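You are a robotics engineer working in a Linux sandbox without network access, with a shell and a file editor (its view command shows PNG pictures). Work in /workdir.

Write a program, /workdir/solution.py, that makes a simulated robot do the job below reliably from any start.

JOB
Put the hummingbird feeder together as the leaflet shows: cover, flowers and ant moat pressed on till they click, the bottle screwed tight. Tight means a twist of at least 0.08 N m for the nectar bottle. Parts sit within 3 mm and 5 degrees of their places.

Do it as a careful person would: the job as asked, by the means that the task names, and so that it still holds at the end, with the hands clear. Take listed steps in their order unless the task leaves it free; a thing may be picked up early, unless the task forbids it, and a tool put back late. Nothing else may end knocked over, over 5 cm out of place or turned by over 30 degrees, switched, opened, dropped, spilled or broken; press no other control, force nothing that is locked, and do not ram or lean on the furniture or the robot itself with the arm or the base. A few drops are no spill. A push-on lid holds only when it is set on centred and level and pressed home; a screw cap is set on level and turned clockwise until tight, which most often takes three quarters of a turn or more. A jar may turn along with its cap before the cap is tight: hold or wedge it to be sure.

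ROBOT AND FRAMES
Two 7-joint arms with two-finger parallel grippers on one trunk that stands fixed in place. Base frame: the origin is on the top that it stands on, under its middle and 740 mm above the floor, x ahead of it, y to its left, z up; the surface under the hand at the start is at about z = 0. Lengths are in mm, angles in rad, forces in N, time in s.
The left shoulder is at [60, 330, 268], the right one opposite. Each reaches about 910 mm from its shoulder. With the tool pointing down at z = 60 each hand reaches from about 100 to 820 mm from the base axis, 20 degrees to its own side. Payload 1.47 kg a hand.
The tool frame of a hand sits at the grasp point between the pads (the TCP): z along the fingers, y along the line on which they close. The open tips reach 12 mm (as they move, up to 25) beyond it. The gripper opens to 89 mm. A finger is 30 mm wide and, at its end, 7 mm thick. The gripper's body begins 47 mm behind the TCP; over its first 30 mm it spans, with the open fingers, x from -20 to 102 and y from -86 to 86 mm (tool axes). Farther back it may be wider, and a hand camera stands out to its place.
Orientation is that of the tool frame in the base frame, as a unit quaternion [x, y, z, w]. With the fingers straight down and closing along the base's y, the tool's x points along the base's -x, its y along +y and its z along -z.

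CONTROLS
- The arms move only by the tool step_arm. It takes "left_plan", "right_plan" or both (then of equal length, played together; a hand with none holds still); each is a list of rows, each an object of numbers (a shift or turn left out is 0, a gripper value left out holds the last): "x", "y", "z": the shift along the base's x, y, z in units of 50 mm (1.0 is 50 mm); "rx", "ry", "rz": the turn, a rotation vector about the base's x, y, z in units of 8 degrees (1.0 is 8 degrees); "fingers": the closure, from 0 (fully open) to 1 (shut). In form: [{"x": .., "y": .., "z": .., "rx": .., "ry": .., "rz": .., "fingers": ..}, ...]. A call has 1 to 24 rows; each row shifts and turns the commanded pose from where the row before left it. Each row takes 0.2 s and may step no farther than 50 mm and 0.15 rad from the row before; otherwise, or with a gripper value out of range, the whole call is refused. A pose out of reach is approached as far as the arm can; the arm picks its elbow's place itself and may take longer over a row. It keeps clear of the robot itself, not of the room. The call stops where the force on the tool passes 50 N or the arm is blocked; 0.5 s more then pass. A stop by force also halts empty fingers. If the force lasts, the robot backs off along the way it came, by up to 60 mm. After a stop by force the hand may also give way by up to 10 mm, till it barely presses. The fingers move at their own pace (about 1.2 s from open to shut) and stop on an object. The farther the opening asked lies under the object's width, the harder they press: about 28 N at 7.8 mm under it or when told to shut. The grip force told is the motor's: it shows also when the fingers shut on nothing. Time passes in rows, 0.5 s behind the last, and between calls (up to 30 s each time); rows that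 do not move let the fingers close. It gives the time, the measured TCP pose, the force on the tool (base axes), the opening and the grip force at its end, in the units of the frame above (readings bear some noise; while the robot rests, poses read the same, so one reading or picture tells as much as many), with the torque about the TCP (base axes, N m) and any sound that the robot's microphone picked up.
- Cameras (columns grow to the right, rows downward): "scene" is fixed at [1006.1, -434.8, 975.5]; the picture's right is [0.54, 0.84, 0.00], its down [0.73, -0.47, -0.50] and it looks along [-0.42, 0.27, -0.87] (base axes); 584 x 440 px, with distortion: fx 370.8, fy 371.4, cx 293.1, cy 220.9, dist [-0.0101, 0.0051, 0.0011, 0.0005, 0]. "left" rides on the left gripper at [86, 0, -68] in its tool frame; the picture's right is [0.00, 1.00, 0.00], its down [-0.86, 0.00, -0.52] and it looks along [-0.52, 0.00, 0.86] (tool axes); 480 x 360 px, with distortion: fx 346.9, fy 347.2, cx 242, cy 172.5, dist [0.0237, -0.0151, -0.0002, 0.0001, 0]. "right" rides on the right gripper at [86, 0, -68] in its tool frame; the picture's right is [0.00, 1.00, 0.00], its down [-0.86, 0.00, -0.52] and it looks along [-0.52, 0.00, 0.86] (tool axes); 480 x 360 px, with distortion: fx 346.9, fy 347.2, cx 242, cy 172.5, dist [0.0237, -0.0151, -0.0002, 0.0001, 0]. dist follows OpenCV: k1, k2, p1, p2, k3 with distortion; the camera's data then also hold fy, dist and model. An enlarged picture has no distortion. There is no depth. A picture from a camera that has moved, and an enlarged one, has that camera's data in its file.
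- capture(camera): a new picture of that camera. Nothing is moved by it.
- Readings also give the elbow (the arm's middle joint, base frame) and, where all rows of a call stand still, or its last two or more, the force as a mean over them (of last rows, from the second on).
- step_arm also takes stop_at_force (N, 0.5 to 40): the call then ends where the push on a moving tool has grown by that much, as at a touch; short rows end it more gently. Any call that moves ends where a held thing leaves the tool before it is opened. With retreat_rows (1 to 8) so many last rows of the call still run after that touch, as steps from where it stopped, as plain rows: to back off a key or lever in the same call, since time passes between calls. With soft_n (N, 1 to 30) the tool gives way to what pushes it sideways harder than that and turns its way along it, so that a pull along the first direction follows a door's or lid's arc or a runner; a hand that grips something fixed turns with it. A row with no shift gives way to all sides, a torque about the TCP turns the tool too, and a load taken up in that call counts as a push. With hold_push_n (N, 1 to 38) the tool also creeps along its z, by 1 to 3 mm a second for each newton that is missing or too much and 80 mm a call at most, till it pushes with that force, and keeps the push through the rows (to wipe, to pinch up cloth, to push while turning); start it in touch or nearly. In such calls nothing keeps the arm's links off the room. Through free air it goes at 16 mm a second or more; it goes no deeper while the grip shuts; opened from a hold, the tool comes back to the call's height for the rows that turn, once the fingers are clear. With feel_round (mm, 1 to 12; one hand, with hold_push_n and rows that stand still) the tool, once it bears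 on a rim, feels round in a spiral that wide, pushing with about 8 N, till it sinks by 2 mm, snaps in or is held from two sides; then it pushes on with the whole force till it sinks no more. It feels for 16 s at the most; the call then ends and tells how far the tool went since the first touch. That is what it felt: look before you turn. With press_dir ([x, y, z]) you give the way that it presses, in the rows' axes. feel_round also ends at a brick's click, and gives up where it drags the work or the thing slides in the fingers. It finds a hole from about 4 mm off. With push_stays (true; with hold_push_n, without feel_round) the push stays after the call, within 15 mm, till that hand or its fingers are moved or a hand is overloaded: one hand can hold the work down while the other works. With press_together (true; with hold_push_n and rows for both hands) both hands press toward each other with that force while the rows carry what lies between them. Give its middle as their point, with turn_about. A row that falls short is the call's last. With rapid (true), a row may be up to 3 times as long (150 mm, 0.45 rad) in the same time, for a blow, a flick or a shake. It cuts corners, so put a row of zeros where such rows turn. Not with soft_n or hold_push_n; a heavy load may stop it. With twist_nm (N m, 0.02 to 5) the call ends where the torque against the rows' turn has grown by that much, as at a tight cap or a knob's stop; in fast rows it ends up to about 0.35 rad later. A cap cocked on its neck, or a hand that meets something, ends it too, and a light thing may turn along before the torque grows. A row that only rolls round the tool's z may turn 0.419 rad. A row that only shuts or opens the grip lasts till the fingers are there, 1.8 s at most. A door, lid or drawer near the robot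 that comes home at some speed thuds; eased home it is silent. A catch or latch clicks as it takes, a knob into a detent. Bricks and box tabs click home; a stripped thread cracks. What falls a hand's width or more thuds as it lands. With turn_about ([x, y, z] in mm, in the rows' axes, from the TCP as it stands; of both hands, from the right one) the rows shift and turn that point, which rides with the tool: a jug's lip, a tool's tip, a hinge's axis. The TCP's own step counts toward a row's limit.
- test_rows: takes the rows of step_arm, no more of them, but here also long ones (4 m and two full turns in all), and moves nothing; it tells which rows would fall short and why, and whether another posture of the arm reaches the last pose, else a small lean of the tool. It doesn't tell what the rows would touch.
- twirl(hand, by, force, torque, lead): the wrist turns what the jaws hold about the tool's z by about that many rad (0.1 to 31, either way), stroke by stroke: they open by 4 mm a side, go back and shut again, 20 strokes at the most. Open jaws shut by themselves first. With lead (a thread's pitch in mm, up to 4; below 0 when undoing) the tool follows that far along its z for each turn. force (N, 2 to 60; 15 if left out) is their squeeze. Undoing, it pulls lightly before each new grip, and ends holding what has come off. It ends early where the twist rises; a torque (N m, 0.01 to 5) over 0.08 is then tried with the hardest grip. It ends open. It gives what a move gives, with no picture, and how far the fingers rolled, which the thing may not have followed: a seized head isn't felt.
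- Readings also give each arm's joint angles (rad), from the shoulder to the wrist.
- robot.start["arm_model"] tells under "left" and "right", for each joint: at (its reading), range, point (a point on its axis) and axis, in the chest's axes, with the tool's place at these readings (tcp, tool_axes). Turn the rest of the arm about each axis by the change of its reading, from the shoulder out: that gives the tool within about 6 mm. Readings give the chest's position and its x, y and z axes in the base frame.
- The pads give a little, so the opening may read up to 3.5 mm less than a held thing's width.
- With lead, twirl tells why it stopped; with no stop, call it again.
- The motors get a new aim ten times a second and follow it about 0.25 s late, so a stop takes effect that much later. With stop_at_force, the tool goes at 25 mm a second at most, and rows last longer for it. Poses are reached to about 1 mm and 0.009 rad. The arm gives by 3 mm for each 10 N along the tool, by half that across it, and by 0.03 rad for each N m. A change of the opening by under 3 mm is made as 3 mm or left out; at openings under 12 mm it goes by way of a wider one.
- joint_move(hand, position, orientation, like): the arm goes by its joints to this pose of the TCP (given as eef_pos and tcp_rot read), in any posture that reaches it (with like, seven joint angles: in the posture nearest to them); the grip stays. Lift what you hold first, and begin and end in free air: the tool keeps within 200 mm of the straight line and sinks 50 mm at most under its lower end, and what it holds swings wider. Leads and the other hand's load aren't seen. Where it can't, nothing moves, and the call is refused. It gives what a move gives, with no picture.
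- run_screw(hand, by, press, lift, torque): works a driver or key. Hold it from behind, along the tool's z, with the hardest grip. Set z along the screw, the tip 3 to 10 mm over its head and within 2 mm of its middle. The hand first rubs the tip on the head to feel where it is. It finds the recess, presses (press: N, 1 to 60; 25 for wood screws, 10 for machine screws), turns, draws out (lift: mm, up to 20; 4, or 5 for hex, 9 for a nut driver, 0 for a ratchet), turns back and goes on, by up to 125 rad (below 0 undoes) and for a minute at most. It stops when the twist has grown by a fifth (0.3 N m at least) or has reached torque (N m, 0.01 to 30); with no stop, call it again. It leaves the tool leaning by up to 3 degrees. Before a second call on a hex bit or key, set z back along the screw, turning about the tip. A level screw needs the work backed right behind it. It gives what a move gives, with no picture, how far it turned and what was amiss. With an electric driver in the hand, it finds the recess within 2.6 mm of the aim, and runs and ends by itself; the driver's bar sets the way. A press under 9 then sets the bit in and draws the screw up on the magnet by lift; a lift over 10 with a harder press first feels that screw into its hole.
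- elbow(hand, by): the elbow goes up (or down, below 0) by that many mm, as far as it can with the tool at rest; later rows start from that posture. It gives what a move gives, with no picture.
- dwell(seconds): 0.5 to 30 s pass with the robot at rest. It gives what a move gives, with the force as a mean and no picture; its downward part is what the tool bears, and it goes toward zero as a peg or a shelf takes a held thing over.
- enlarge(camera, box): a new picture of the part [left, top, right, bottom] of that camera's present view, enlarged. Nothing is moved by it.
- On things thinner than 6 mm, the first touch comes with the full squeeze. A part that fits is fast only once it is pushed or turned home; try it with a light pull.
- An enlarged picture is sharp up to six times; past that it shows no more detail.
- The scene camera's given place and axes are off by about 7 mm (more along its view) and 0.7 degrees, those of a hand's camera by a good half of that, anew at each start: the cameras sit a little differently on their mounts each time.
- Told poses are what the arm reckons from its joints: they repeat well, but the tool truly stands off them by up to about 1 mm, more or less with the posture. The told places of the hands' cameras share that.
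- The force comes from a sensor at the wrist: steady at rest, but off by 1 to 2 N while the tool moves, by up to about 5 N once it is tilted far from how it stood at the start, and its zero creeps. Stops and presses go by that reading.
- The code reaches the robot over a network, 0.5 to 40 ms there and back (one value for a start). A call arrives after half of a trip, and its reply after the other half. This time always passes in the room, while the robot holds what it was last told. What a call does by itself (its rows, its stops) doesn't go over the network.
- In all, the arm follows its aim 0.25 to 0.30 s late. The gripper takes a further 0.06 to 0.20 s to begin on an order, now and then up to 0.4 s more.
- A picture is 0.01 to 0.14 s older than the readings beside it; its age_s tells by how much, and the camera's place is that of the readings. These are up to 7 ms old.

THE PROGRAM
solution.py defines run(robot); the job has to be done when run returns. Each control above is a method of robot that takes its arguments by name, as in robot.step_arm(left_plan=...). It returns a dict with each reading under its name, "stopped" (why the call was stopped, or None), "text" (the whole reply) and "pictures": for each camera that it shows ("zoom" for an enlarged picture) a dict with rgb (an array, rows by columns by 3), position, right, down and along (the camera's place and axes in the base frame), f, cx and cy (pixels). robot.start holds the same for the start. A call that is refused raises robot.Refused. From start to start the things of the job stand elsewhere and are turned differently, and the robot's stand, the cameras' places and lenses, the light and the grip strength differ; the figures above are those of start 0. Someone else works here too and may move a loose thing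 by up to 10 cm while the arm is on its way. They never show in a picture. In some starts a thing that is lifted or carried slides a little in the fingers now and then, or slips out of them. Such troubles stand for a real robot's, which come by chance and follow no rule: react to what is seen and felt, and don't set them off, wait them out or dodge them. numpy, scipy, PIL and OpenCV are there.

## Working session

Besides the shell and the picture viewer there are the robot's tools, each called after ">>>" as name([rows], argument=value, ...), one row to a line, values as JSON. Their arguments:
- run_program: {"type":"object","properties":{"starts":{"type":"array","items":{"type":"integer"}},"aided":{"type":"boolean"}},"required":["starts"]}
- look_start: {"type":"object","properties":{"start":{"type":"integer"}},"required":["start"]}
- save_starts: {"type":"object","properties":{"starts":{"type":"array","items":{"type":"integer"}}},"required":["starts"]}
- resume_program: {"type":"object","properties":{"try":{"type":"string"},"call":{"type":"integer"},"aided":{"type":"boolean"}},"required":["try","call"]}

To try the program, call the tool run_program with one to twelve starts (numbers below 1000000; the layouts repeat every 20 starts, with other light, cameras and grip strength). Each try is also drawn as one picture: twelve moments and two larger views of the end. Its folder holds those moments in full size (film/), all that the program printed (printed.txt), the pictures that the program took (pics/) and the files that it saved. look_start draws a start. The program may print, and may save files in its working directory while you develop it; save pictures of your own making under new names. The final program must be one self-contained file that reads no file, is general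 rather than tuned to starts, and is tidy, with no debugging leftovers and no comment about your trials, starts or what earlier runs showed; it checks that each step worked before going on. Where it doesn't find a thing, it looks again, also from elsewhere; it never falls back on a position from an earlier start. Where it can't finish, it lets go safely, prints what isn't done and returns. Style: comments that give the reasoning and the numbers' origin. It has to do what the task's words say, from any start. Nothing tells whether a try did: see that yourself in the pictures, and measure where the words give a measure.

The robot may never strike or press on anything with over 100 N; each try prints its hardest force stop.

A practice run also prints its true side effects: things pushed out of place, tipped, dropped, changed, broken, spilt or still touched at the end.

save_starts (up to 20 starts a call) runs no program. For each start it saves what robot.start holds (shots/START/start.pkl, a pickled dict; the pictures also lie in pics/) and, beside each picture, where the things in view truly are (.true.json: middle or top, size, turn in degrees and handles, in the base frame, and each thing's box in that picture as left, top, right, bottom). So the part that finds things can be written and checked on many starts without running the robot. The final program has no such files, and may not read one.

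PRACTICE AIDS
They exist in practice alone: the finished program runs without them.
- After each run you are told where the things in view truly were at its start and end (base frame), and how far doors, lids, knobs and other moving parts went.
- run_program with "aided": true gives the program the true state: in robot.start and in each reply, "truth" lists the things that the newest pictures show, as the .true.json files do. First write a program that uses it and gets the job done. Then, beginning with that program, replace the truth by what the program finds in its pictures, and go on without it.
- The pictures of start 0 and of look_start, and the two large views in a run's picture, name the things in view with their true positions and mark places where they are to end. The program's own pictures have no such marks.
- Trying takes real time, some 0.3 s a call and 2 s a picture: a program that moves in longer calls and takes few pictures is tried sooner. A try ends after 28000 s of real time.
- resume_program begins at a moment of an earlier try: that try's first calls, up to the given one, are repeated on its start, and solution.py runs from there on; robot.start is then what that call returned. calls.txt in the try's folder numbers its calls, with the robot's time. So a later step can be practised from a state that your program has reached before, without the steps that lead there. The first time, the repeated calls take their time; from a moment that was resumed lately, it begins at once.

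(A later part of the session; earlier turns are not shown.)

```bash
cd /workdir; cat src/10_base.py src/20_arm.py src/30_view.py
```

```text
"""Assembles the hummingbird feeder in the leaflet's order: ring, cover, flowers, bottle, moat.

Lengths are mm and angles rad. A pose is a pair (position, 3x3 rotation) in the base frame.
"""
from dataclasses import dataclass, replace
from functools import cached_property

import cv2
import numpy as np
from scipy.spatial.transform import Rotation

X, Y, Z = np.eye(3)
HANDS = ('left', 'right')
DOWN = np.diag([-1.0, 1.0, -1.0])  # fingers down, closing along y, camera on the robot's side
OPEN = 89.0


class Failed(Exception):
    """A step did not work; it may be tried again."""


class NoWay(Failed):
    """No clear posture or path was found."""


def vec(*values):
    return np.array(values, float)


def unit(v):
    return v / (np.linalg.norm(v, axis=-1, keepdims=True) + 1e-12)


def length(v):
    return float(np.linalg.norm(v))


def turn(rotvec):
    return Rotation.from_rotvec(rotvec).as_matrix()


def turn_between(start, end):
    return Rotation.from_matrix(end @ start.T).as_rotvec()


def heading(angle):
    return vec(np.cos(angle), np.sin(angle), 0)


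def azimuth(v):
    return float(np.arctan2(v[1], v[0]))


def angle_between(a, b):
    return float(np.arccos(np.clip(unit(a) @ unit(b), -1, 1)))


def swing(a, b):
    """The smallest rotation that takes direction a to direction b."""
    axis = np.cross(a, b)
    if length(axis) < 1e-9:
        axis = np.cross(a, X if abs(a[0]) < 0.9 else Y)
    return turn(unit(axis) * angle_between(a, b))


def around(count, start=0.0):
    return start + np.arange(count) * 2 * np.pi / count


def compose(a, b):
    return a[0] + a[1] @ b[0], a[1] @ b[1]


def invert(a):
    return -a[1].T @ a[0], a[1].T


def shifted(pose, by):
    return pose[0] + by, pose[1]


def best_of(fits):
    return max(fits, key=lambda each: each[1])


def tip_reach(width):
    """How far the finger tips stand beyond the TCP: they swing on 55 mm links, from 12 mm
    when open to 25 mm when nearly shut."""
    return np.sqrt(55.0 ** 2 - (width / 2 - 9.0) ** 2) - 30.0


# ---------------------------------------------------------------- arm model and path planning

# The chain of robot.start["arm_model"] with all joints turned back to zero: joints 1, 3, 5, 7
# turn about their link's z, the others about y. The left arm counts the z joints backward.
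SHOULDER = {'left': vec(60, 330, 268), 'right': vec(60, -330, 268)}
SENSE = {'left': vec(-1, 1, -1, 1, -1, 1, -1), 'right': np.ones(7)}
LINKS = np.array([[0, 0, 0], [0, 0, 0], [0, 0, 293], [52.5, 0, 0], [-77.5, 0, 342.5], [0, 0, 0],
                  [-76, 0, 97]])
FLANGE_TO_TCP = 149.8
# The joints' ranges less 0.1 rad. Joint 4 also stays bent: the arm does not stretch fully.
JOINT_LOW = vec(-2.95, -1.92, -2.95, 0.73, -2.95, -1.56, -2.95)
JOINT_HIGH = vec(2.95, 1.96, 2.95, 3.06, 2.95, 3.0, 2.95)
ELBOW_SWINGS = (0, 0.5, -0.5, 1.0, -1.0, 1.5, -1.5)

# Balls that fill the left arm's outline as the scene camera shows it: link, x, y, z, radius.
# The right arm is its mirror image.
ARM_BALLS = np.array([
    (0, 0, 0, -240, 62), (0, 0, 0, -170, 50), (0, 0, 0, -115, 50), (0, 0, 0, -60, 50),
    (0, 0, 10, 0, 55), (1, 0, -80, 0, 56), (1, 0, -76, 65, 53), (1, 0, -55, 125, 50),
    (1, 0, 0, 150, 48), (2, 0, 0, -90, 48), (2, 25, 0, -45, 48), (2, 52, -10, 0, 54),
    (3, 0, 76, 0, 54), (3, -35, 70, 45, 51), (3, -70, 55, 95, 47), (3, -77, 0, 115, 46),
    (3, -77, 0, 170, 43), (4, 0, 0, -120, 43), (4, 0, 45, -70, 40), (4, 0, 58, 0, 47),
    (5, 0, -20, 0, 47), (5, -76, 0, -5, 49), (5, -76, 0, 45, 47), (5, -76, 0, 90, 45)], float)
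ARM_LINK = ARM_BALLS[:, 0].astype(int)
# The robot's camera mast on the base origin: foot, bracket, backward-leaning tube and head.
MAST_BALLS = np.array(
    [(0, 0, 20, 50), (0, 0, 60, 44), (30, 0, 100, 34), (-30, 0, 100, 36), (-80, 0, 100, 36),
     (-130, 0, 800, 85)] + [(-10 - 0.254 * h, 0, 110 + h, 26) for h in range(0, 640, 35)], float)
NO_BALLS = np.zeros((0, 4))


def hand_balls(width):
    """Balls (x, y, z, radius) that fill the gripper and its camera, in the tool frame."""
    tip, half = tip_reach(width), width / 2
    balls = [(45, 0, -105, 16), (66, 0, -90, 14), (86, 0, -73, 23)]
    for side in (-1, 1):
        balls += [(0, 14 * side, -122, 40), (0, 18 * side, -84, 38),
                  (0, side * (38 + half * 0.6), tip - 70, 20), (0, side * (half + 20), tip - 46, 17)]
        for x in (-11.5, 0, 11.5):
            balls += [(x, side * (half + 3.5), tip - up, 3.7) for up in (3.7, 12, 22)]
        balls += [(0, side * (half + 7), tip - up, 8) for up in (16, 28)]
    return np.array(balls, float)


def chain(hand, joints):
    """Origins and rotations of the seven links for a batch of joint vectors."""
    joints = np.atleast_2d(joints) * SENSE[hand]
    at = np.tile(SHOULDER[hand], (len(joints), 1))
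    rot = np.tile(np.eye(3), (len(joints), 1, 1))
    origins, rotations = [], []
    for i in range(7):
        at = at + rot @ LINKS[i]
        c, s = np.cos(joints[:, i, None]), np.sin(joints[:, i, None])
        x, y, z = rot[..., 0], rot[..., 1], rot[..., 2]
        rot = np.stack([c * x - s * z, y, s * x + c * z] if i % 2 else
                       [c * x + s * y, c * y - s * x, z], -1)
        origins.append(at)
        rotations.append(rot)
    return np.stack(origins, 1), np.stack(rotations, 1)


def tool_of(origins, rotations):
    return origins[:, 6] + rotations[:, 6, :, 2] * FLANGE_TO_TCP, rotations[:, 6] * vec(-1, -1, 1)


def tool_at(hand, joints):
    position, rotation = tool_of(*chain(hand, joints))
    return position[0], rotation[0]


def arm_centres(hand, origins, rotations):
    offsets = ARM_BALLS[:, 1:4] * vec(1, np.sign(SHOULDER[hand][1]), 1)
    return origins[:, ARM_LINK] + np.einsum('nmij,mj->nmi', rotations[:, ARM_LINK], offsets)


def placed(balls, positions, rotations):
    return positions[:, None] + np.einsum('nij,mj->nmi', rotations, balls[:, :3])


def robot_balls(hand, joints, width):
    links = chain(hand, joints)
    gripper = hand_balls(width)
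    return np.vstack([np.c_[arm_centres(hand, *links)[0], ARM_BALLS[:, 4]],
                      np.c_[placed(gripper, *tool_of(*links))[0], gripper[:, 3]]])


def first_postures(hand, positions, rotations, swings, flips):
    """Closed-form postures that ignore the wrist's 76 mm offset; Newton steps finish them."""
    wrist = positions - rotations[:, :, 2] * (FLANGE_TO_TCP + 97) - SHOULDER[hand]
    far = np.clip(np.linalg.norm(wrist, axis=1), 170, 620)
    bend = 0.4 + np.arccos((far ** 2 - 297.7 ** 2 - 351.2 ** 2) / (2 * 297.7 * 351.2))
    out = 52.5 - 77.5 * np.cos(bend) + 342.5 * np.sin(bend)
    vx, vy = out * np.cos(swings), out * np.sin(swings)
    vz = 293 + 77.5 * np.sin(bend) + 342.5 * np.cos(bend)
    lean = np.arccos(np.clip(wrist[:, 2] / np.hypot(vx, vz), -0.95, 0.95)) - np.arctan2(vx, vz)
    joints = np.zeros((len(wrist), 7))
    joints[:, 0] = (np.arctan2(wrist[:, 1], wrist[:, 0])
                    - np.arctan2(vy, np.cos(lean) * vx + np.sin(lean) * vz))
    joints[:, 1], joints[:, 2], joints[:, 3] = lean, swings, bend
    rest = chain(hand, joints * SENSE[hand])[1][:, 3].transpose(0, 2, 1) @ (rotations * vec(-1, -1, 1))
    joints[:, 4] = np.arctan2(flips * rest[:, 1, 2], flips * rest[:, 0, 2])
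    joints[:, 5] = flips * np.arccos(np.clip(rest[:, 2, 2], -1, 1))
    joints[:, 6] = np.arctan2(flips * rest[:, 2, 1], -flips * rest[:, 2, 0])
    return joints * SENSE[hand]


def solve_joints(hand, positions, rotations, joints):
    """Damped Newton steps with joint 3, the elbow's swing, held. Also says which rows arrived."""
    joints, moving = joints.copy(), [0, 1, 3, 4, 5, 6]
    arrived, todo = np.zeros(len(joints), bool), np.arange(len(joints))
    for _ in range(25):
        origins, links = chain(hand, joints[todo])
        at, rot = tool_of(origins, links)
        error = np.c_[(positions[todo] - at) / 300, 0.5 * np.cross(rot, rotations[todo], axis=1).sum(2)]
        done = (np.abs(error).max(1) < 2e-4) & ((rot * rotations[todo]).sum((1, 2)) > 2.9)
        arrived[todo[done]] = True
        axes = np.stack([links[:, i, :, 2 - i % 2] * SENSE[hand][i] for i in moving], 1)
        slope = np.concatenate([np.cross(axes, at[:, None] - origins[:, moving]) / 300, axes], 2)
        step = np.linalg.solve(slope @ slope.transpose(0, 2, 1) + 1e-3 * np.eye(6),
                               slope @ error[..., None])[..., 0]
        step *= np.minimum(1, 0.4 / (np.abs(step).max(1, keepdims=True) + 1e-9))
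        todo, step = todo[~done], step[~done]
        if not len(todo):
            break
        joints[np.ix_(todo, moving)] += step
    joints = (joints + np.pi) % (2 * np.pi) - np.pi
    return joints, arrived & (joints > JOINT_LOW).all(1) & (joints < JOINT_HIGH).all(1)


def ball_gaps(centres, radii, others):
    """Least gap of each row of balls to a fixed set of balls."""
    squares = ((centres ** 2).sum(-1)[..., None] - 2 * centres @ others[:, :3].T
               + (others[:, :3] ** 2).sum(-1))
    return ((np.sqrt(np.maximum(squares, 0)) - others[:, 3]).min(-1) - radii).min(-1)


class Space:
    """What one arm must keep clear of, with its present opening and load.

    Things on the table are upright columns (x, y, radius, top). Walls are not measured: the arm
    stays inside a fence drawn round the places that are known to be free."""

    FENCE_WAYS = np.array([heading(a) for a in around(16)])

    def __init__(self, hand, width, columns, fixed, free_discs, load=NO_BALLS):
        self.hand, self.columns, self.fixed = hand, columns, fixed
        self.gripper = np.vstack([hand_balls(width), load])
        self.fence = (free_discs[:, :2] @ self.FENCE_WAYS[:, :2].T + free_discs[:, 2:]).max(0)

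    def room_gaps(self, centres, radii):
        gaps = np.minimum(centres[..., 2], (self.fence - centres @ self.FENCE_WAYS.T).min(-1)) - radii
        for tall in (False, True):
            columns = self.columns[(self.columns[:, 3] > 70) == tall].astype('f4')
            low = centres[..., 2] - radii < columns[:, 3].max(initial=-99) + 40
            if len(columns) and low.any():
                at = centres[low].astype('f4')
                beside = np.hypot(at[:, :1] - columns[:, 0], at[:, 1:2] - columns[:, 1]) - columns[:, 2]
                above = at[:, 2:] - columns[:, 3]
                near = np.where((beside > 0) & (above > 0), np.hypot(beside, above),
                                np.maximum(beside, above)).min(1)
                gaps[low] = np.minimum(gaps[low], near - np.broadcast_to(radii, low.shape)[low])
        return gaps.min(-1)

    def tool_gaps(self, positions, rotations):
        centres, radii = placed(self.gripper, positions, rotations), self.gripper[:, 3]
        return np.minimum(self.room_gaps(centres, radii), ball_gaps(centres, radii, self.fixed) - 8)

    def arm_gaps(self, joints):
        """The links' gap to the room and to the robot itself, less 8 mm for the rough model."""
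        links = chain(self.hand, joints)
        centres, radii = arm_centres(self.hand, *links), ARM_BALLS[:, 4]
        gaps = np.minimum(self.room_gaps(centres[:, ARM_LINK > 1], radii[ARM_LINK > 1]),
                          ball_gaps(centres[:, ARM_LINK > 0], radii[ARM_LINK > 0], self.fixed))
        outer = np.concatenate([centres[:, ARM_LINK > 3], placed(self.gripper, *tool_of(*links))], 1)
        sizes = np.r_[radii[ARM_LINK > 3], self.gripper[:, 3]]
        for pick, own in ((slice(None), ARM_LINK < 2), (slice(-len(self.gripper), None), ARM_LINK == 3)):
            apart = np.linalg.norm(outer[:, pick, None] - centres[:, None, own], axis=-1) - radii[own]
            gaps = np.minimum(gaps, (apart.min(-1) - sizes[pick]).min(-1))
        return gaps - 8

    def gaps(self, joints):
        return np.minimum(self.arm_gaps(joints), self.tool_gaps(*tool_of(*chain(self.hand, joints))))

    def postures(self, ways, now=None, least_gap=0.0):
        """For ways (equally long lists of poses, gone through in straight lines) the cost and the
        first joint vector of the best posture of each; the cost is infinite where none is clear.
        The cost favours room to spare, a raised elbow, joints off their ends and little travel."""
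        positions = np.array([[pose[0] for pose in way] for way in ways])
        rotations = np.array([[pose[1] for pose in way] for way in ways])
        count, stops = positions.shape[:2]
        costs, best = np.full(count, np.inf), np.zeros((count, 7))
        room = self.tool_gaps(positions.reshape(-1, 3), rotations.reshape(-1, 3, 3)).reshape(count, stops)
        wrists = positions - rotations[..., 2] * (FLANGE_TO_TCP + 97) - SHOULDER[self.hand]
        usable = (room.min(1) >= least_gap) & (np.linalg.norm(wrists, axis=-1).max(1) < 720)
        way, swings, flips = (grid.ravel() for grid in np.meshgrid(np.flatnonzero(usable), ELBOW_SWINGS,
                                                                  (1.0, -1.0), indexing='ij'))
        if not len(way):
            return costs, best
        first = joints = first_postures(self.hand, positions[way, 0], rotations[way, 0], swings, flips)
        cost = 0.5 * swings ** 2 + 0.6 * (flips < 0) + 0.12 * np.clip(8 - room[way].min(1), 0, None)
        for stop in range(stops):
            reached, good = solve_joints(self.hand, positions[way, stop], rotations[way, stop], joints)
            if stop:
                good &= np.abs(reached - joints).max(1) < 1.0
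            way, cost, joints = way[good], cost[good], reached[good]
            first = first[good] if stop else joints
            if not len(way):
                return costs, best
            gaps = self.arm_gaps(joints)
            spare = np.minimum(joints - JOINT_LOW, JOINT_HIGH - joints).min(1)
            strain = 0.05 * np.clip(25 - gaps, 0, None) + 4 * np.clip(0.25 - spare, 0, None)
            cost = cost + np.where(gaps > 0, strain / stops, np.inf)
        if now is not None:
            travel = np.abs(first - now)
            cost = cost + 0.2 * travel.max(1) + 0.05 * travel.sum(1)
        for i in np.argsort(-cost):
            costs[way[i]], best[way[i]] = cost[i], first[i]
        return costs, best

    def path(self, start, goal, trail, spare, search):
        """Joint vectors whose straight joint-space legs are clear by spare mm, or None. It tries
        the direct way, ways over the top and back along the trail; with search set, any way."""
        at_ends = self.gaps(np.array([start, goal]))

        def free_share(a, b):
            steps = np.linspace(a, b, int(np.abs(b - a) @ vec(30, 30, 20, 20, 12, 12, 6)) + 3)
            # Right beside an end that itself has less to spare, less will do.
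            wanted = np.minimum.reduce([np.full(len(steps), float(spare))] + [
                gap - 3 + 20 * np.abs(steps - end).max(1) for gap, end in zip(at_ends, (start, goal))])
            for i in range(0, len(steps), 20):
                clear = self.gaps(steps[i:i + 20]) >= wanted[i:i + 20]
                if not clear.all():
                    return max(i + clear.argmin() - 1, 0) / (len(steps) - 1)
            return 1.0

        def raised(joints, by):
            at, rotation = tool_at(self.hand, joints)
            higher, good = solve_joints(self.hand, (at + by * Z)[None], rotation[None], joints[None])
            return list(higher[good])

        def shortened(nodes):
            legs, i = [], 0
            while i < len(nodes) - 1:
                i = next((j for j in range(len(nodes) - 1, i, -1)
                          if free_share(nodes[i], nodes[j]) == 1), None)
                if i is None:
                    return None
                legs.append(nodes[i])
            return legs

        if search:
            nodes = grown_path(start, goal, free_share)
            return nodes and shortened(nodes)
        for by, back in ((40, []), (110, []), (220, []), (110, trail[::-1])):
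            legs = shortened([start] + raised(start, by) + back + raised((start + goal) / 2, by)
                             + raised(goal, by) + [goal])
            if legs:
                return legs
        return None


def grown_path(start, goal, free_share):
    """Grows a tree from each end, one toward random postures and the other after it, till they
    meet. free_share(a, b) tells how much of the way from a to b is clear."""
    random = np.random.default_rng(0)
    low = np.maximum(np.minimum(start, goal) - 0.9, JOINT_LOW)
    high = np.minimum(np.maximum(start, goal) + 0.9, JOINT_HIGH)
    trees = [[start]], [[goal]]  # each node is kept as the whole branch that leads to it

    def grow(tree, aim, most):
        branch = min(tree, key=lambda each: length(each[-1] - aim))
        step = (aim - branch[-1]) * min(1, most / (length(aim - branch[-1]) + 1e-9))
        share = free_share(branch[-1], branch[-1] + step)
        if share == 1 or share * length(step) > 0.05:
            tree.append(branch + [branch[-1] + share * step])
        return tree[-1][-1]

    for round_ in range(300):
        leader, follower = trees[round_ % 2], trees[1 - round_ % 2]
        aim = random.uniform(low, high)
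        if round_ % 6 > 1:  # mostly plain postures, with the elbow up and the fingers down
            aim[[2, 4, 5]] = 0, 0, np.clip(np.pi - aim[1] - aim[3], JOINT_LOW[5], JOINT_HIGH[5])
        reached = grow(leader, aim, 0.8)
        if length(grow(follower, reached, np.inf) - reached) < 1e-6:
            return trees[0][-1] + trees[1][-1][-2::-1]
    return None


# ---------------------------------------------------------------- pictures

# A hand camera's nominal place and axes (right, down, along) in its tool frame.
CAMERA_MOUNT = vec(86.6, 0, -67.5), turn(-0.5437 * Y) @ turn(np.pi / 2 * Z)
NO_CORRECTION = np.zeros(3), np.eye(3)


def told_pose(picture):
    axes = np.c_[picture['right'], picture['down'], picture['along']]
    return np.array(picture['position'], float), Rotation.from_matrix(axes).as_matrix()


def outline_of(pixels):
    """Indices of the convex hull's corners, clockwise on the screen."""
    return cv2.convexHull(pixels.astype('f4'), returnPoints=False)[:, 0]


def fill(mask, pixels):
    cv2.fillConvexPoly(mask, np.round(np.clip(pixels[outline_of(pixels)], -3e4, 3e4)).astype('i4'), 1)


class View:
    """One picture of a hand's camera, freed of distortion, with the robot as it stood."""

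    def __init__(self, picture, hand, correction, balls, mount, width):
        self.hand, self.balls, self.width = hand, balls, width
        self.told = told_pose(picture)
        self.tool = compose(self.told, invert(mount))
        self.at, self.axes = compose(self.told, correction)
        self.focal = vec(picture['f'], picture.get('fy', picture['f']))
        self.middle = vec(picture['cx'], picture['cy'])
        self.rgb = np.asarray(picture['rgb'], 'u1')
        self.size = np.array(self.rgb.shape[1::-1])
        if np.any(picture.get('dist', 0)):
            maps = cv2.initUndistortRectifyMap(self.lens(), np.array(picture['dist'], float), None,
                                               self.lens(), tuple(self.size), cv2.CV_32FC1)
            self.rgb = cv2.remap(self.rgb, *maps, cv2.INTER_CUBIC, borderMode=cv2.BORDER_REPLICATE)

    def lens(self):
        return np.vstack([np.c_[np.diag(self.focal), self.middle], Z])

    def depth(self, points):
        return (points - self.at) @ self.axes[:, 2]

    def project(self, points):
        local = (points - self.at) @ self.axes
        return local[..., :2] / np.maximum(local[..., 2:], 5) * self.focal + self.middle

    def rays(self, pixels):
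        flat = (np.asarray(pixels) - self.middle) / self.focal
        return np.concatenate([flat, np.ones(flat.shape[:-1] + (1,))], -1) @ self.axes.T

    def ground(self, pixels, height):
        rays = self.rays(pixels)
        return self.at + rays * (height - self.at[2]) / np.minimum(rays[..., 2:], -0.02)

    def pixels_per_mm(self, point):
        return self.focal[0] / max(self.depth(point), 20)

    def sample(self, image, pixels):
        pixels = pixels.astype('f4')
        return cv2.remap(image, pixels[..., 0], pixels[..., 1], cv2.INTER_LINEAR, borderMode=cv2.BORDER_REPLICATE)

    def shows(self, points, margin=3):
        """Whether points lie in the picture and off the robot."""
        pixels = self.project(points)
        inside = ((pixels >= margin) & (pixels < self.size - 1 - margin)).all(-1)
        column, row = np.moveaxis(np.where(inside[..., None], np.round(pixels), 0).astype(int), -1, 0)
        return inside & (self.robot_mask[row, column] == 0)

    @cached_property
    def robot_mask(self):
        """Where the robot may be. The camera's own fingers are drawn exactly, the rest as balls."""
        mask = np.zeros(self.rgb.shape[:2], 'u1')
        for piece in fingers_shape(self.width).pieces:
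            fill(mask, self.project(self.tool[0] + piece @ self.tool[1].T))
        grow = 2 * int(0.7 * self.pixels_per_mm(self.tool[0])) + 3
        mask = cv2.dilate(mask, np.ones((grow, grow), 'u1'))
        balls = [MAST_BALLS] + [self.balls[hand][:8 if hand == self.hand else None] for hand in HANDS]
        for *centre, radius in np.vstack(balls):
            if self.depth(centre) > radius + 10:
                ring = circle(radius, 0, 12) @ swing(Z, centre - self.at).T
                fill(mask, self.project(centre + ring))
        return mask

    @cached_property
    def logs(self):
        """Log colours, in which a colour cast is a mere offset. The 12 tames the grain in the dark."""
        return np.log(cv2.GaussianBlur(self.rgb.astype('f4'), (0, 0), 0.8) + 12)

    @cached_property
    def tints(self):
        """Magenta against green, and green against blue, both zero on the grey that prevails."""
        red, green, blue = np.moveaxis(self.logs, -1, 0)
        tints = np.dstack([red + blue - 2 * green, green - blue])
        grey = (np.abs(tints) < (0.2, 0.35)).all(-1) & (green > np.log(60))
        return tints - (np.median(tints[grey], axis=0) if grey.sum() > 500 else 0)

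    def colour(self, name):
        """How much each pixel looks like a colour, from 0 to 1. The divisors are what the palest,
        gleaming spots of a thing of that colour still reach."""
        magenta, yellow = np.moveaxis(self.tints, -1, 0)
        light = self.logs.max(-1)
        dark = np.percentile(light, 80) - light
        return np.clip({
            'dark': lambda: dark / 3,
            'red': lambda: magenta / 0.6,
            'yellow': lambda: (np.minimum(-magenta, yellow) - 0.1) / 0.45,
            'pink': lambda: magenta / 0.12 * (magenta < 0.7) * (yellow > -0.2) * (dark < 1),
            'wood': lambda: (magenta + 2 * yellow - 0.1) / 0.3 * (magenta < 0.1),
            'grey': lambda: (np.abs(magenta) < 0.12) * (np.abs(yellow) < 0.2) * 1.0,
        }[name](), 0, 1).astype('f4')

    def hide(self, shape, pose):
        """Takes what a thing covers out of the picture, so that what is behind it can be fitted."""
        for piece in () if shape.window else shape.solids:
            middle = piece.mean(0)
            wider = piece + 1.5 * unit(piece - middle)
            fill(self.robot_mask, self.project(pose[0] + wider @ pose[1].T))
        return self
```

```bash
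cd /workdir; cat src/32_shapes.py src/33_kinds.py src/34_fit.py
```

```text
# ---------------------------------------------------------------- the parts' shapes

def circle(radius, z, count=48):
    angles = around(count)
    return np.c_[radius * np.cos(angles), radius * np.sin(angles), np.full(count, float(z))]


def lathe(profile, count=48):
    """The corner points of a convex body of revolution, from (radius, height) pairs."""
    return np.vstack([circle(radius, z, count) for radius, z in profile])


def slab(half_width, y_range, end, corner):
    """A finger's plate: 45 mm long up to its end, where the corners are rounded."""
    rim = [(half_width - corner * (1 - np.cos(a)), end - corner * (1 - np.sin(a)))
           for a in np.linspace(0, np.pi / 2, 4)] + [(half_width, end - 45)]
    return np.array([(side * x, y, z) for x, z in rim for side in (-1, 1) for y in y_range])


def plank(start, end):
    """A length of the drying board, which is 70 mm wide and 12 mm thick."""
    return np.array([(x, y, z) for x in (start, end) for y in (-35, 35) for z in (0, 12)], float)


class Shape:
    """A thing as convex pieces, in a frame at its foot with z up as it sits in the feeder.

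    Holes are dark discs that face up, each with the pieces that can hide it. Stripes are thin red
    circles. Through the window one sees what is behind. Wires take room, but hardly show."""

    def __init__(self, colour, pieces, holes=(), stripes=(), window=(), wires=()):
        self.colour, self.pieces, self.holes, self.stripes = colour, pieces, holes, stripes
        self.window, self.solids = window, pieces + list(wires)
        self.points = np.vstack(self.solids)
        self.centre = Z * (self.points[:, 2].min() + self.points[:, 2].max()) / 2
        self.size = 2 * np.linalg.norm(self.points - self.centre, axis=1).max()

    def middle(self, pose):
        return pose[0] + pose[1] @ self.centre

    def lowest(self, pose):
        return float(pose[0][2] + (self.points @ pose[1][2]).min())

    def standing(self, rotation, at, floor=0.0):
        """The pose with this rotation whose middle is over a place and that touches the floor."""
        pose = at - rotation @ self.centre, rotation
        return shifted(pose, (floor - self.lowest(pose)) * Z)

    def columns(self, pose):
        """Upright columns (x, y, radius, top) that hold the shape: a row of them for each piece."""
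        columns = []
        for piece in self.solids:
            points = pose[0] + piece @ pose[1].T
            middle, (long, wide), angle = cv2.minAreaRect(points[:, :2].astype('f4'))
            along = heading(np.radians(angle + 90 * (wide > long)))[:2]
            half, radius = abs(long - wide) / 2, min(long, wide) / 2
            columns += [(*(middle + along * step), radius, points[:, 2].max())
                        for step in np.linspace(-half, half, 1 + round(4 * half / max(radius, 4)))]
        return np.array(columns)

    @cached_property
    def balls(self):
        """Small balls spread over the outline, to stand for the thing while it is carried."""
        radius, chosen = 1 + self.size / 30, [self.points[0]]
        apart = np.linalg.norm(self.points - chosen[0], axis=1)
        while apart.max() > 4.5 * radius:
            chosen.append(self.points[apart.argmax()])
            apart = np.minimum(apart, np.linalg.norm(self.points - chosen[-1], axis=1))
        chosen = np.array(chosen)
        return np.c_[chosen - radius * unit(chosen - self.centre), np.full(len(chosen), radius)]


def fingers_shape(width):
    """Both fingers in the tool frame: rubber pad, steel plate and the block behind it."""
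    tip, half = tip_reach(width), width / 2
    return Shape('dark', [piece * vec(1, side, 1) for side in (-1, 1) for piece in (
        slab(14.6, (half, half + 1.9), tip - 0.7, 2.6), slab(15.8, (half + 1.9, half + 7), tip + 0.3, 3.3),
        slab(7.1, (half + 7, half + 14.4), tip - 9.2, 2))])


# All sizes were measured by fitting these shapes to close-ups from many sides.
PORTS = [42.9 * heading(a) for a in around(4)]
PETALS = [8.4 * heading(a) for a in around(5)]
BASIN = Shape('red', [lathe([(49, 0), (64.3, 14), (64.3, 18.4)]), lathe([(58.85, 18), (58.85, 38.4)])])
RING = Shape('dark', [lathe([(87.6, 9.2), (90, 11.5), (90, 15.9), (87.6, 18.2)], 72),
                      lathe([(64.5, 0), (64.5, 11)])], window=[circle(83.2, 13.7)])
COVER = Shape('red', [lathe([(63.05, 0), (63.05, 13)]), lathe([(19, 13), (19, 30)], 24)]
              + [port + lathe([(9.5, 13), (9.5, 24)], 16) for port in PORTS],
              holes=[(circle(13.95, 28.55), ())] + [(port + circle(4.8, 22.9, 24), (1,)) for port in PORTS])
FLOWER = Shape('yellow', [lathe([(3.9, 0), (4.65, 1), (4.65, 9)], 16),
                          lathe([(7.25, 11), (7.25, 21.3), (5, 24.7)], 20)]
               + [petal + lathe([(7.05, 9.1), (7.05, 11.1)], 24) for petal in PETALS],
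               holes=[(circle(1.78, 24.7, 16), ())])
BOTTLE = Shape('pink', [lathe([(13.75, 0), (13.75, 20)], 24),
                        lathe([(13.75, 20), (27, 40), (27, 101), (20, 106.5)]),
                        lathe([(20, 106.5), (20, 118.8), (19, 120)], 32)],
               stripes=[circle(27.1, z) for z in (55.2, 70.2, 85.2)])
MOAT = Shape('red', [lathe([(23.9, 0), (23.9, 15.8)]), lathe([(26.95, 15.8), (26.95, 35.9)])],
             wires=[lathe([(10, 36), (10, 50), (4, 56)], 12)])
SOCKETS = np.array([x * X for x in (-46, 16, 78, 140)])
BOARD = Shape('wood', [plank(-172.5, 172.5), plank(-172.5, -156), plank(156, 172.5),
                       lathe([(9, 12), (9, 55)], 16) - 129 * X]
              + [socket + lathe([(11, 12), (11, 24)], 16) for socket in SOCKETS],
              holes=[(socket + circle(4.8, 23, 16), ()) for socket in SOCKETS])


# ---------------------------------------------------------------- what is known of each kind of part

@dataclass(eq=False)
class Grip:
    """A way to hold a part: tool poses in the part's frame that differ by a turn about its axis."""
    poses: list
    width: float  # what the jaws read on the part
    opening: float  # to come and go with
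    cost: float
    seats: bool = True  # whether the part can be put into the feeder so


def side_grips(width, opening, low, tilts, radius=0.0, deeper=0.0, cost=0.0, seats=True):
    """Jaws that close square to the part's axis, at a radius from it, with the fingers' lowest
    corner at height low. A tilt above zero leans the fingers so that the camera is underneath."""
    grips = []
    for tilt in tilts:
        along = np.sin(tilt) * X - np.cos(tilt) * Z
        # The more the fingers lean, the nearer to the axis their lowest corner has to come.
        short = max(15 * (1 - abs(tilt) / 0.7), -4)
        tips = vec(np.sign(tilt) * (15 * np.cos(tilt) - short), radius, low + 15 * abs(np.sin(tilt)))
        pose = tips + (deeper - tip_reach(width)) * along, np.c_[np.cross(Y, along), Y, along]
        poses = [compose((np.zeros(3), turn(yaw * Z)), pose) for yaw in around(24)]
        grips.append(Grip(poses, width, opening, cost + 1.5 * abs(tilt), seats))
    return grips


def petal_grips():
    """Jaws across a flower's two side petals. They pass outside all of it, so the fingers may come
    from any side of that line: straight down on it as it lies, or aslant to turn it over."""
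    grips = []
    for angle, cost in ((1.53, 0.0), (0.72, 1.0), (2.16, 1.0)):
        along = vec(-np.sin(angle), 0, -np.cos(angle))
        at = vec(2.6, 0, 10.1) + (5 - tip_reach(29.3)) * along
        grips += [Grip([(at, np.c_[np.cross(side, along), side, along])], 29.3, 41, cost, False) for side in (Y, -Y)]
    return grips


def rough_grips(tilt):
    """Jaws round all of a flower that lies at a tilt, at any heading: to get it out of a corner."""
    table = invert(FLOWER.standing(leaning(tilt, [0])[0], np.zeros(3)))
    return [replace(grip, poses=[compose(table, pose) for pose in grip.poses])
            for grip in side_grips(28, 41, 2.5, [0] + both_ways(0.45), cost=4, seats=False)]


def leaning(tilt, yaws):
    """Rotations that tip a part over by tilt, its x axis upward, toward each of the yaws."""
    return [turn(yaw * Z) @ turn(-tilt * Y) for yaw in yaws]


def both_ways(*tilts):
    return [side * tilt for tilt in tilts for side in (1, -1)]


@dataclass(eq=False)
class Kind:
    name: str
    shape: Shape
    pattern: list  # how it looks from above, as bands for TopView.places
    rests: list  # for each way in which it can lie, its rotations at several yaws
    grips: list = ()
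    lay: tuple = (0.0,)  # the tilts at which it is handier than as it lay, the best first
    back: float = 55.0  # how far the fingers draw back to be clear of it
    seat: float = 0.0  # the height of its foot in the finished feeder
    entry: float = 0.0  # how far above its seat it first meets the feeder
    loose: float = 0.0  # how far above its seat it stops till it is pressed or screwed
    tamp: tuple = ()  # the opening and the height at which the finger tips can bear on its top
    snags: list = ()  # columns on it that the fingers must miss
    half: float = 0.0  # half the length of its pattern's middle line
    tries: int = 3  # how many of the best-covering yaws are worth a fit
    enough: float = 0.55  # the share of its contour that shows that it is there


UPRIGHT = [[np.eye(3)]]
DISC = [('red', 0, 55, 1), ('red', 70, 82, -1)]
KINDS = {kind.name: kind for kind in (
    # Seen from above, only the dark hole in its middle tells the cover from the basin.
    Kind('basin', BASIN, DISC + [('dark', 0, 11, -0.3)], UPRIGHT,
         side_grips(5.5, 22, 23, [0] + both_ways(0.35, 0.6), radius=57.5)),
    Kind('ring', RING, [('dark', 80, 91, 1), ('dark', 100, 112, -1), ('dark', 20, 50, -1)], UPRIGHT,
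         side_grips(8, 19, 7, [0] + both_ways(0.35, 0.6), radius=86.5), seat=18.4, entry=20,
         snags=[(*r * heading(a)[:2], 3, 16) for a in around(6) for r in (68, 74, 80)]),
    Kind('cover', COVER, DISC, [leaning(0, around(24)[:6])],
         side_grips(38.8, 50, 15, [0] + both_ways(0.4, 0.7, 1.0)), seat=30, entry=8.5, loose=2.3,
         tamp=(26, 30), tries=6, snags=[(*port[:2], 9.5, 24) for port in PORTS]),
    # A flower stands on its stem, or lies on two petals and its stem (41 degrees) or bud (124).
    Kind('flower', FLOWER, [('yellow', 0, 11, 1), ('yellow', 20, 30, -0.7)],
         [leaning(0, around(15)[:3]), leaning(0.72, around(16)), leaning(2.16, around(16))],
         side_grips(13.8, 25, 13.2, [0] + both_ways(0.25, 0.5, 0.75))
         + side_grips(13.8, 21, 16, [0] + both_ways(0.5), cost=1)
         + petal_grips() + rough_grips(0.72) + rough_grips(2.16),
         lay=(0, 0.9), seat=45, entry=9, loose=1.5, tamp=(0, 24.7)),
    # The bottle goes in only with the camera on the neck's side, where it sees neck and boss.
    Kind('bottle', BOTTLE, [('pink', 0, 22, 1), ('pink', 36, 46, -1)], [leaning(np.pi / 2, around(20))],
         side_grips(53.6, 72, 52, (0.8, 1.05), deeper=10)
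         + side_grips(53.6, 72, 52, both_ways(np.pi / 2, 1.2, 1.95, 2.3), deeper=10, seats=False),
         lay=(), back=85, seat=44.5, entry=15.5, loose=8.5, half=25, tries=5, enough=0.5),
    Kind('moat', MOAT, [('red', 0, 24, 1), ('red', 36, 48, -1)], UPRIGHT + [leaning(np.pi / 2, around(12))],
         side_grips(54.5, 70, 17, [0] + both_ways(0.4, 0.8)), seat=152, entry=12.5, loose=3, tamp=(44, 35.9)),
    Kind('board', BOARD, [('wood', 0, 32, 1), ('wood', 42, 56, -1)], UPRIGHT, half=137, enough=0.4),
)}


# ---------------------------------------------------------------- fitting shapes to pictures

def edge_normals(corners):
    along = unit(np.roll(corners, -1, 0) - corners)
    return along[:, ::-1] * (1, -1)


def outside_by(corners, pixels):
    """How many pixels each point lies outside a convex outline; below zero inside."""
    normals = edge_normals(corners)
    return (pixels @ normals.T - (corners * normals).sum(1)).max(1)


def contour(shape, pose, view, spacing):
    """Points on the lines that the shape shows from this camera, about spacing pixels apart.

    Returns their places in the shape's frame, the lines' normals in the picture (pointing off the
    shape's colour), and each one's kind: 0 outline, 1 hole, 2 stripe."""
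    camera = (view.at - pose[0]) @ pose[1]

    def traced(points, step):
        pixels = view.project(pose[0] + points @ pose[1].T)
        hull = outline_of(pixels)
        corners, ends = pixels[hull], np.c_[points, pixels][np.r_[hull, hull[0]]]
        run = np.r_[0, np.cumsum(np.linalg.norm(np.diff(ends[:, 3:], axis=0), axis=1) + 1e-6)]
        stops = np.interp(np.arange(step / 2, run[-1] + step / 2, step), run, np.arange(len(run)))
        side = np.minimum(stops.astype(int), len(hull) - 1)
        samples = ends[side] + (ends[side + 1] - ends[side]) * (stops - side)[:, None]
        return corners, samples[:, :3], samples[:, 3:], edge_normals(corners)[side]

    found = []

    def keep(trace, wanted, sign, kind):
        found.append(np.c_[trace[1], sign * trace[3], np.full(len(trace[1]), kind)][wanted])

    def clear_of(trace, others):
        return np.all([outside_by(other[0], trace[2]) > 0.5 for other in others] + [trace[2][:, 0] < 1e9], 0)

    pieces = [traced(piece, spacing) for piece in shape.pieces]
    for trace in pieces:
        keep(trace, clear_of(trace, [other for other in pieces if other is not trace]), 1, 0)
    for points, hiders in shape.holes:
        if unit(camera - points[0])[2] > 0.2:
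            trace = traced(points, spacing / 2)
            keep(trace, clear_of(trace, [pieces[i] for i in hiders]), -1, 1)
    for points in shape.stripes:
        trace = traced(points, spacing)
        keep(trace, (unit(trace[1] * (1, 1, 0)) * unit(camera - trace[1])).sum(1) > 0.25, 1, 2)
    found = np.vstack(found)
    return found[:, :3], found[:, 3:5], found[:, 5]


def matches(shape, pose, view, reach, colour):
    """Looks up to reach mm to both sides of the shape's contour for the picture's own lines.

    Returns the contour points that the picture can show, for each the normal of the plane through
    the camera and the line that was found, and how clear that line is, from 0 to 1."""
    scale = view.pixels_per_mm(pose[0] + pose[1] @ shape.centre)
    local, normals, kinds = contour(shape, pose, view, np.clip(shape.size * scale / 45, 2, 8))
    points = pose[0] + local @ pose[1].T
    shown = view.shows(points)
    if shown.sum() < 8:
        return np.zeros((0, 3)), np.zeros((0, 3)), np.zeros(0)
    local, normals, kinds, pixels = local[shown], normals[shown], kinds[shown], view.project(points[shown])
    half = int(max(reach * scale, 2)) + 1
    steps = np.arange(-half - 4, half + 5)
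    across = pixels[:, None] + steps[:, None] * normals[:, None]
    logs, tint = view.sample(view.logs, across), view.sample(colour, across)
    middle = np.arange(4, len(steps) - 4)
    # An edge is a change of colour; it counts fully where the part's own colour ends there.
    linear = np.exp(logs / 2)
    change = np.linalg.norm(linear[:, middle + 1] - linear[:, middle - 1], axis=-1)
    fall = logs[:, middle - 3] - logs[:, middle + 3]
    if shape.colour == 'dark':
        ending = np.clip(-2 * fall.min(-1), 0, 1)  # a ratio, which also holds in deep shade
    else:
        ending = np.maximum(tint[:, middle - 3] - tint[:, middle + 3], (kinds[:, None] == 1) * fall.max(-1)).clip(0, 1)
    clear = np.tanh(change / 0.8) * (0.15 + 0.85 * np.tanh(ending / 0.4))
    # A stripe is a narrow dip in the green.
    dip = np.clip(np.minimum(logs[:, middle - 4, 1], logs[:, middle + 4, 1]) - logs[:, middle, 1], 0, None)
    change = np.where(kinds[:, None] == 2, dip, change)
    clear = np.where(kinds[:, None] == 2, np.tanh(dip / 0.2), clear)
    padded = np.pad(change, ((0, 0), (1, 1)), constant_values=np.inf)
    peaks = (change >= padded[:, :-2]) & (change >= padded[:, 2:])
    best = np.argmax(peaks * clear * np.exp(-0.5 * (steps[middle] / half) ** 2), 1).clip(1, len(middle) - 2)
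    each = np.arange(len(best))
    before, top, after = (change[each, best + i] for i in (-1, 0, 1))
    offset = steps[middle][best] + np.clip((after - before) / (2 * (2 * top - before - after) + 1e-6), -1, 1)
    hits = pixels + offset[:, None] * normals
    planes = unit(np.cross(view.rays(hits), view.rays(hits + normals[:, ::-1] * (1, -1))))
    return local, planes, (peaks * clear)[each, best]


def fit(shape, pose, views, slack, reaches=(8, 5, 3, 2, 1.2), frame=np.eye(3)):
    """Moves a shape from a first guess till its contour lies on the lines in the views.

    slack: how far the guess may be off, as three shifts and three turns in the axes of frame.
    Returns the pose and the share of the contour that the worst of the views bears out."""
    colours = [view.colour(shape.colour) for view in views]
    (start, first_rotation), rotation = pose, pose[1]
    centre = first = start + rotation @ shape.centre
    hold = np.kron(np.eye(2), frame.T) / np.array(slack, float)[:, None]
    for reach in reaches:
        found = [matches(shape, (centre - rotation @ shape.centre, rotation), view, reach, colour)
                 for view, colour in zip(views, colours)]
        local, planes, clear = (np.concatenate(column) for column in zip(*found))
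        which = np.repeat(np.arange(len(views)), [len(each[0]) for each in found])
        cameras = np.array([view.at for view in views])[which]
        pixel = np.array([1 / view.pixels_per_mm(centre) for view in views])[which]
        for narrowing in (0.6, 0.3, 0.2, 0.2):
            arms = (local - shape.centre) @ rotation.T
            misses = (planes * (centre + arms - cameras)).sum(1)
            spread = np.maximum(reach * narrowing, 0.7 * pixel)
            # Neighbouring points share their errors, so together they weigh as about 30 would.
            weights = clear / (1 + (misses / spread) ** 2) ** 2 / spread ** 2 * 30 * len(views) / max(len(local), 30)
            slopes = np.c_[planes, np.cross(arms, planes)]
            moved = hold @ np.r_[centre - first, turn_between(first_rotation, rotation)]
            step = np.linalg.solve(slopes.T * weights @ slopes + hold.T @ hold,
                                   -slopes.T @ (weights * misses) - hold.T @ moved)
            centre, rotation = centre + step[:3], turn(step[3:]) @ rotation
    borne = np.minimum(clear / 0.5, 1) * (np.abs(misses) < 0.45 + pixel)
    share = min(borne[which == i].sum() / max((which == i).sum(), 25) for i in range(len(views)))
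    return (centre - rotation @ shape.centre, rotation), float(share)
```

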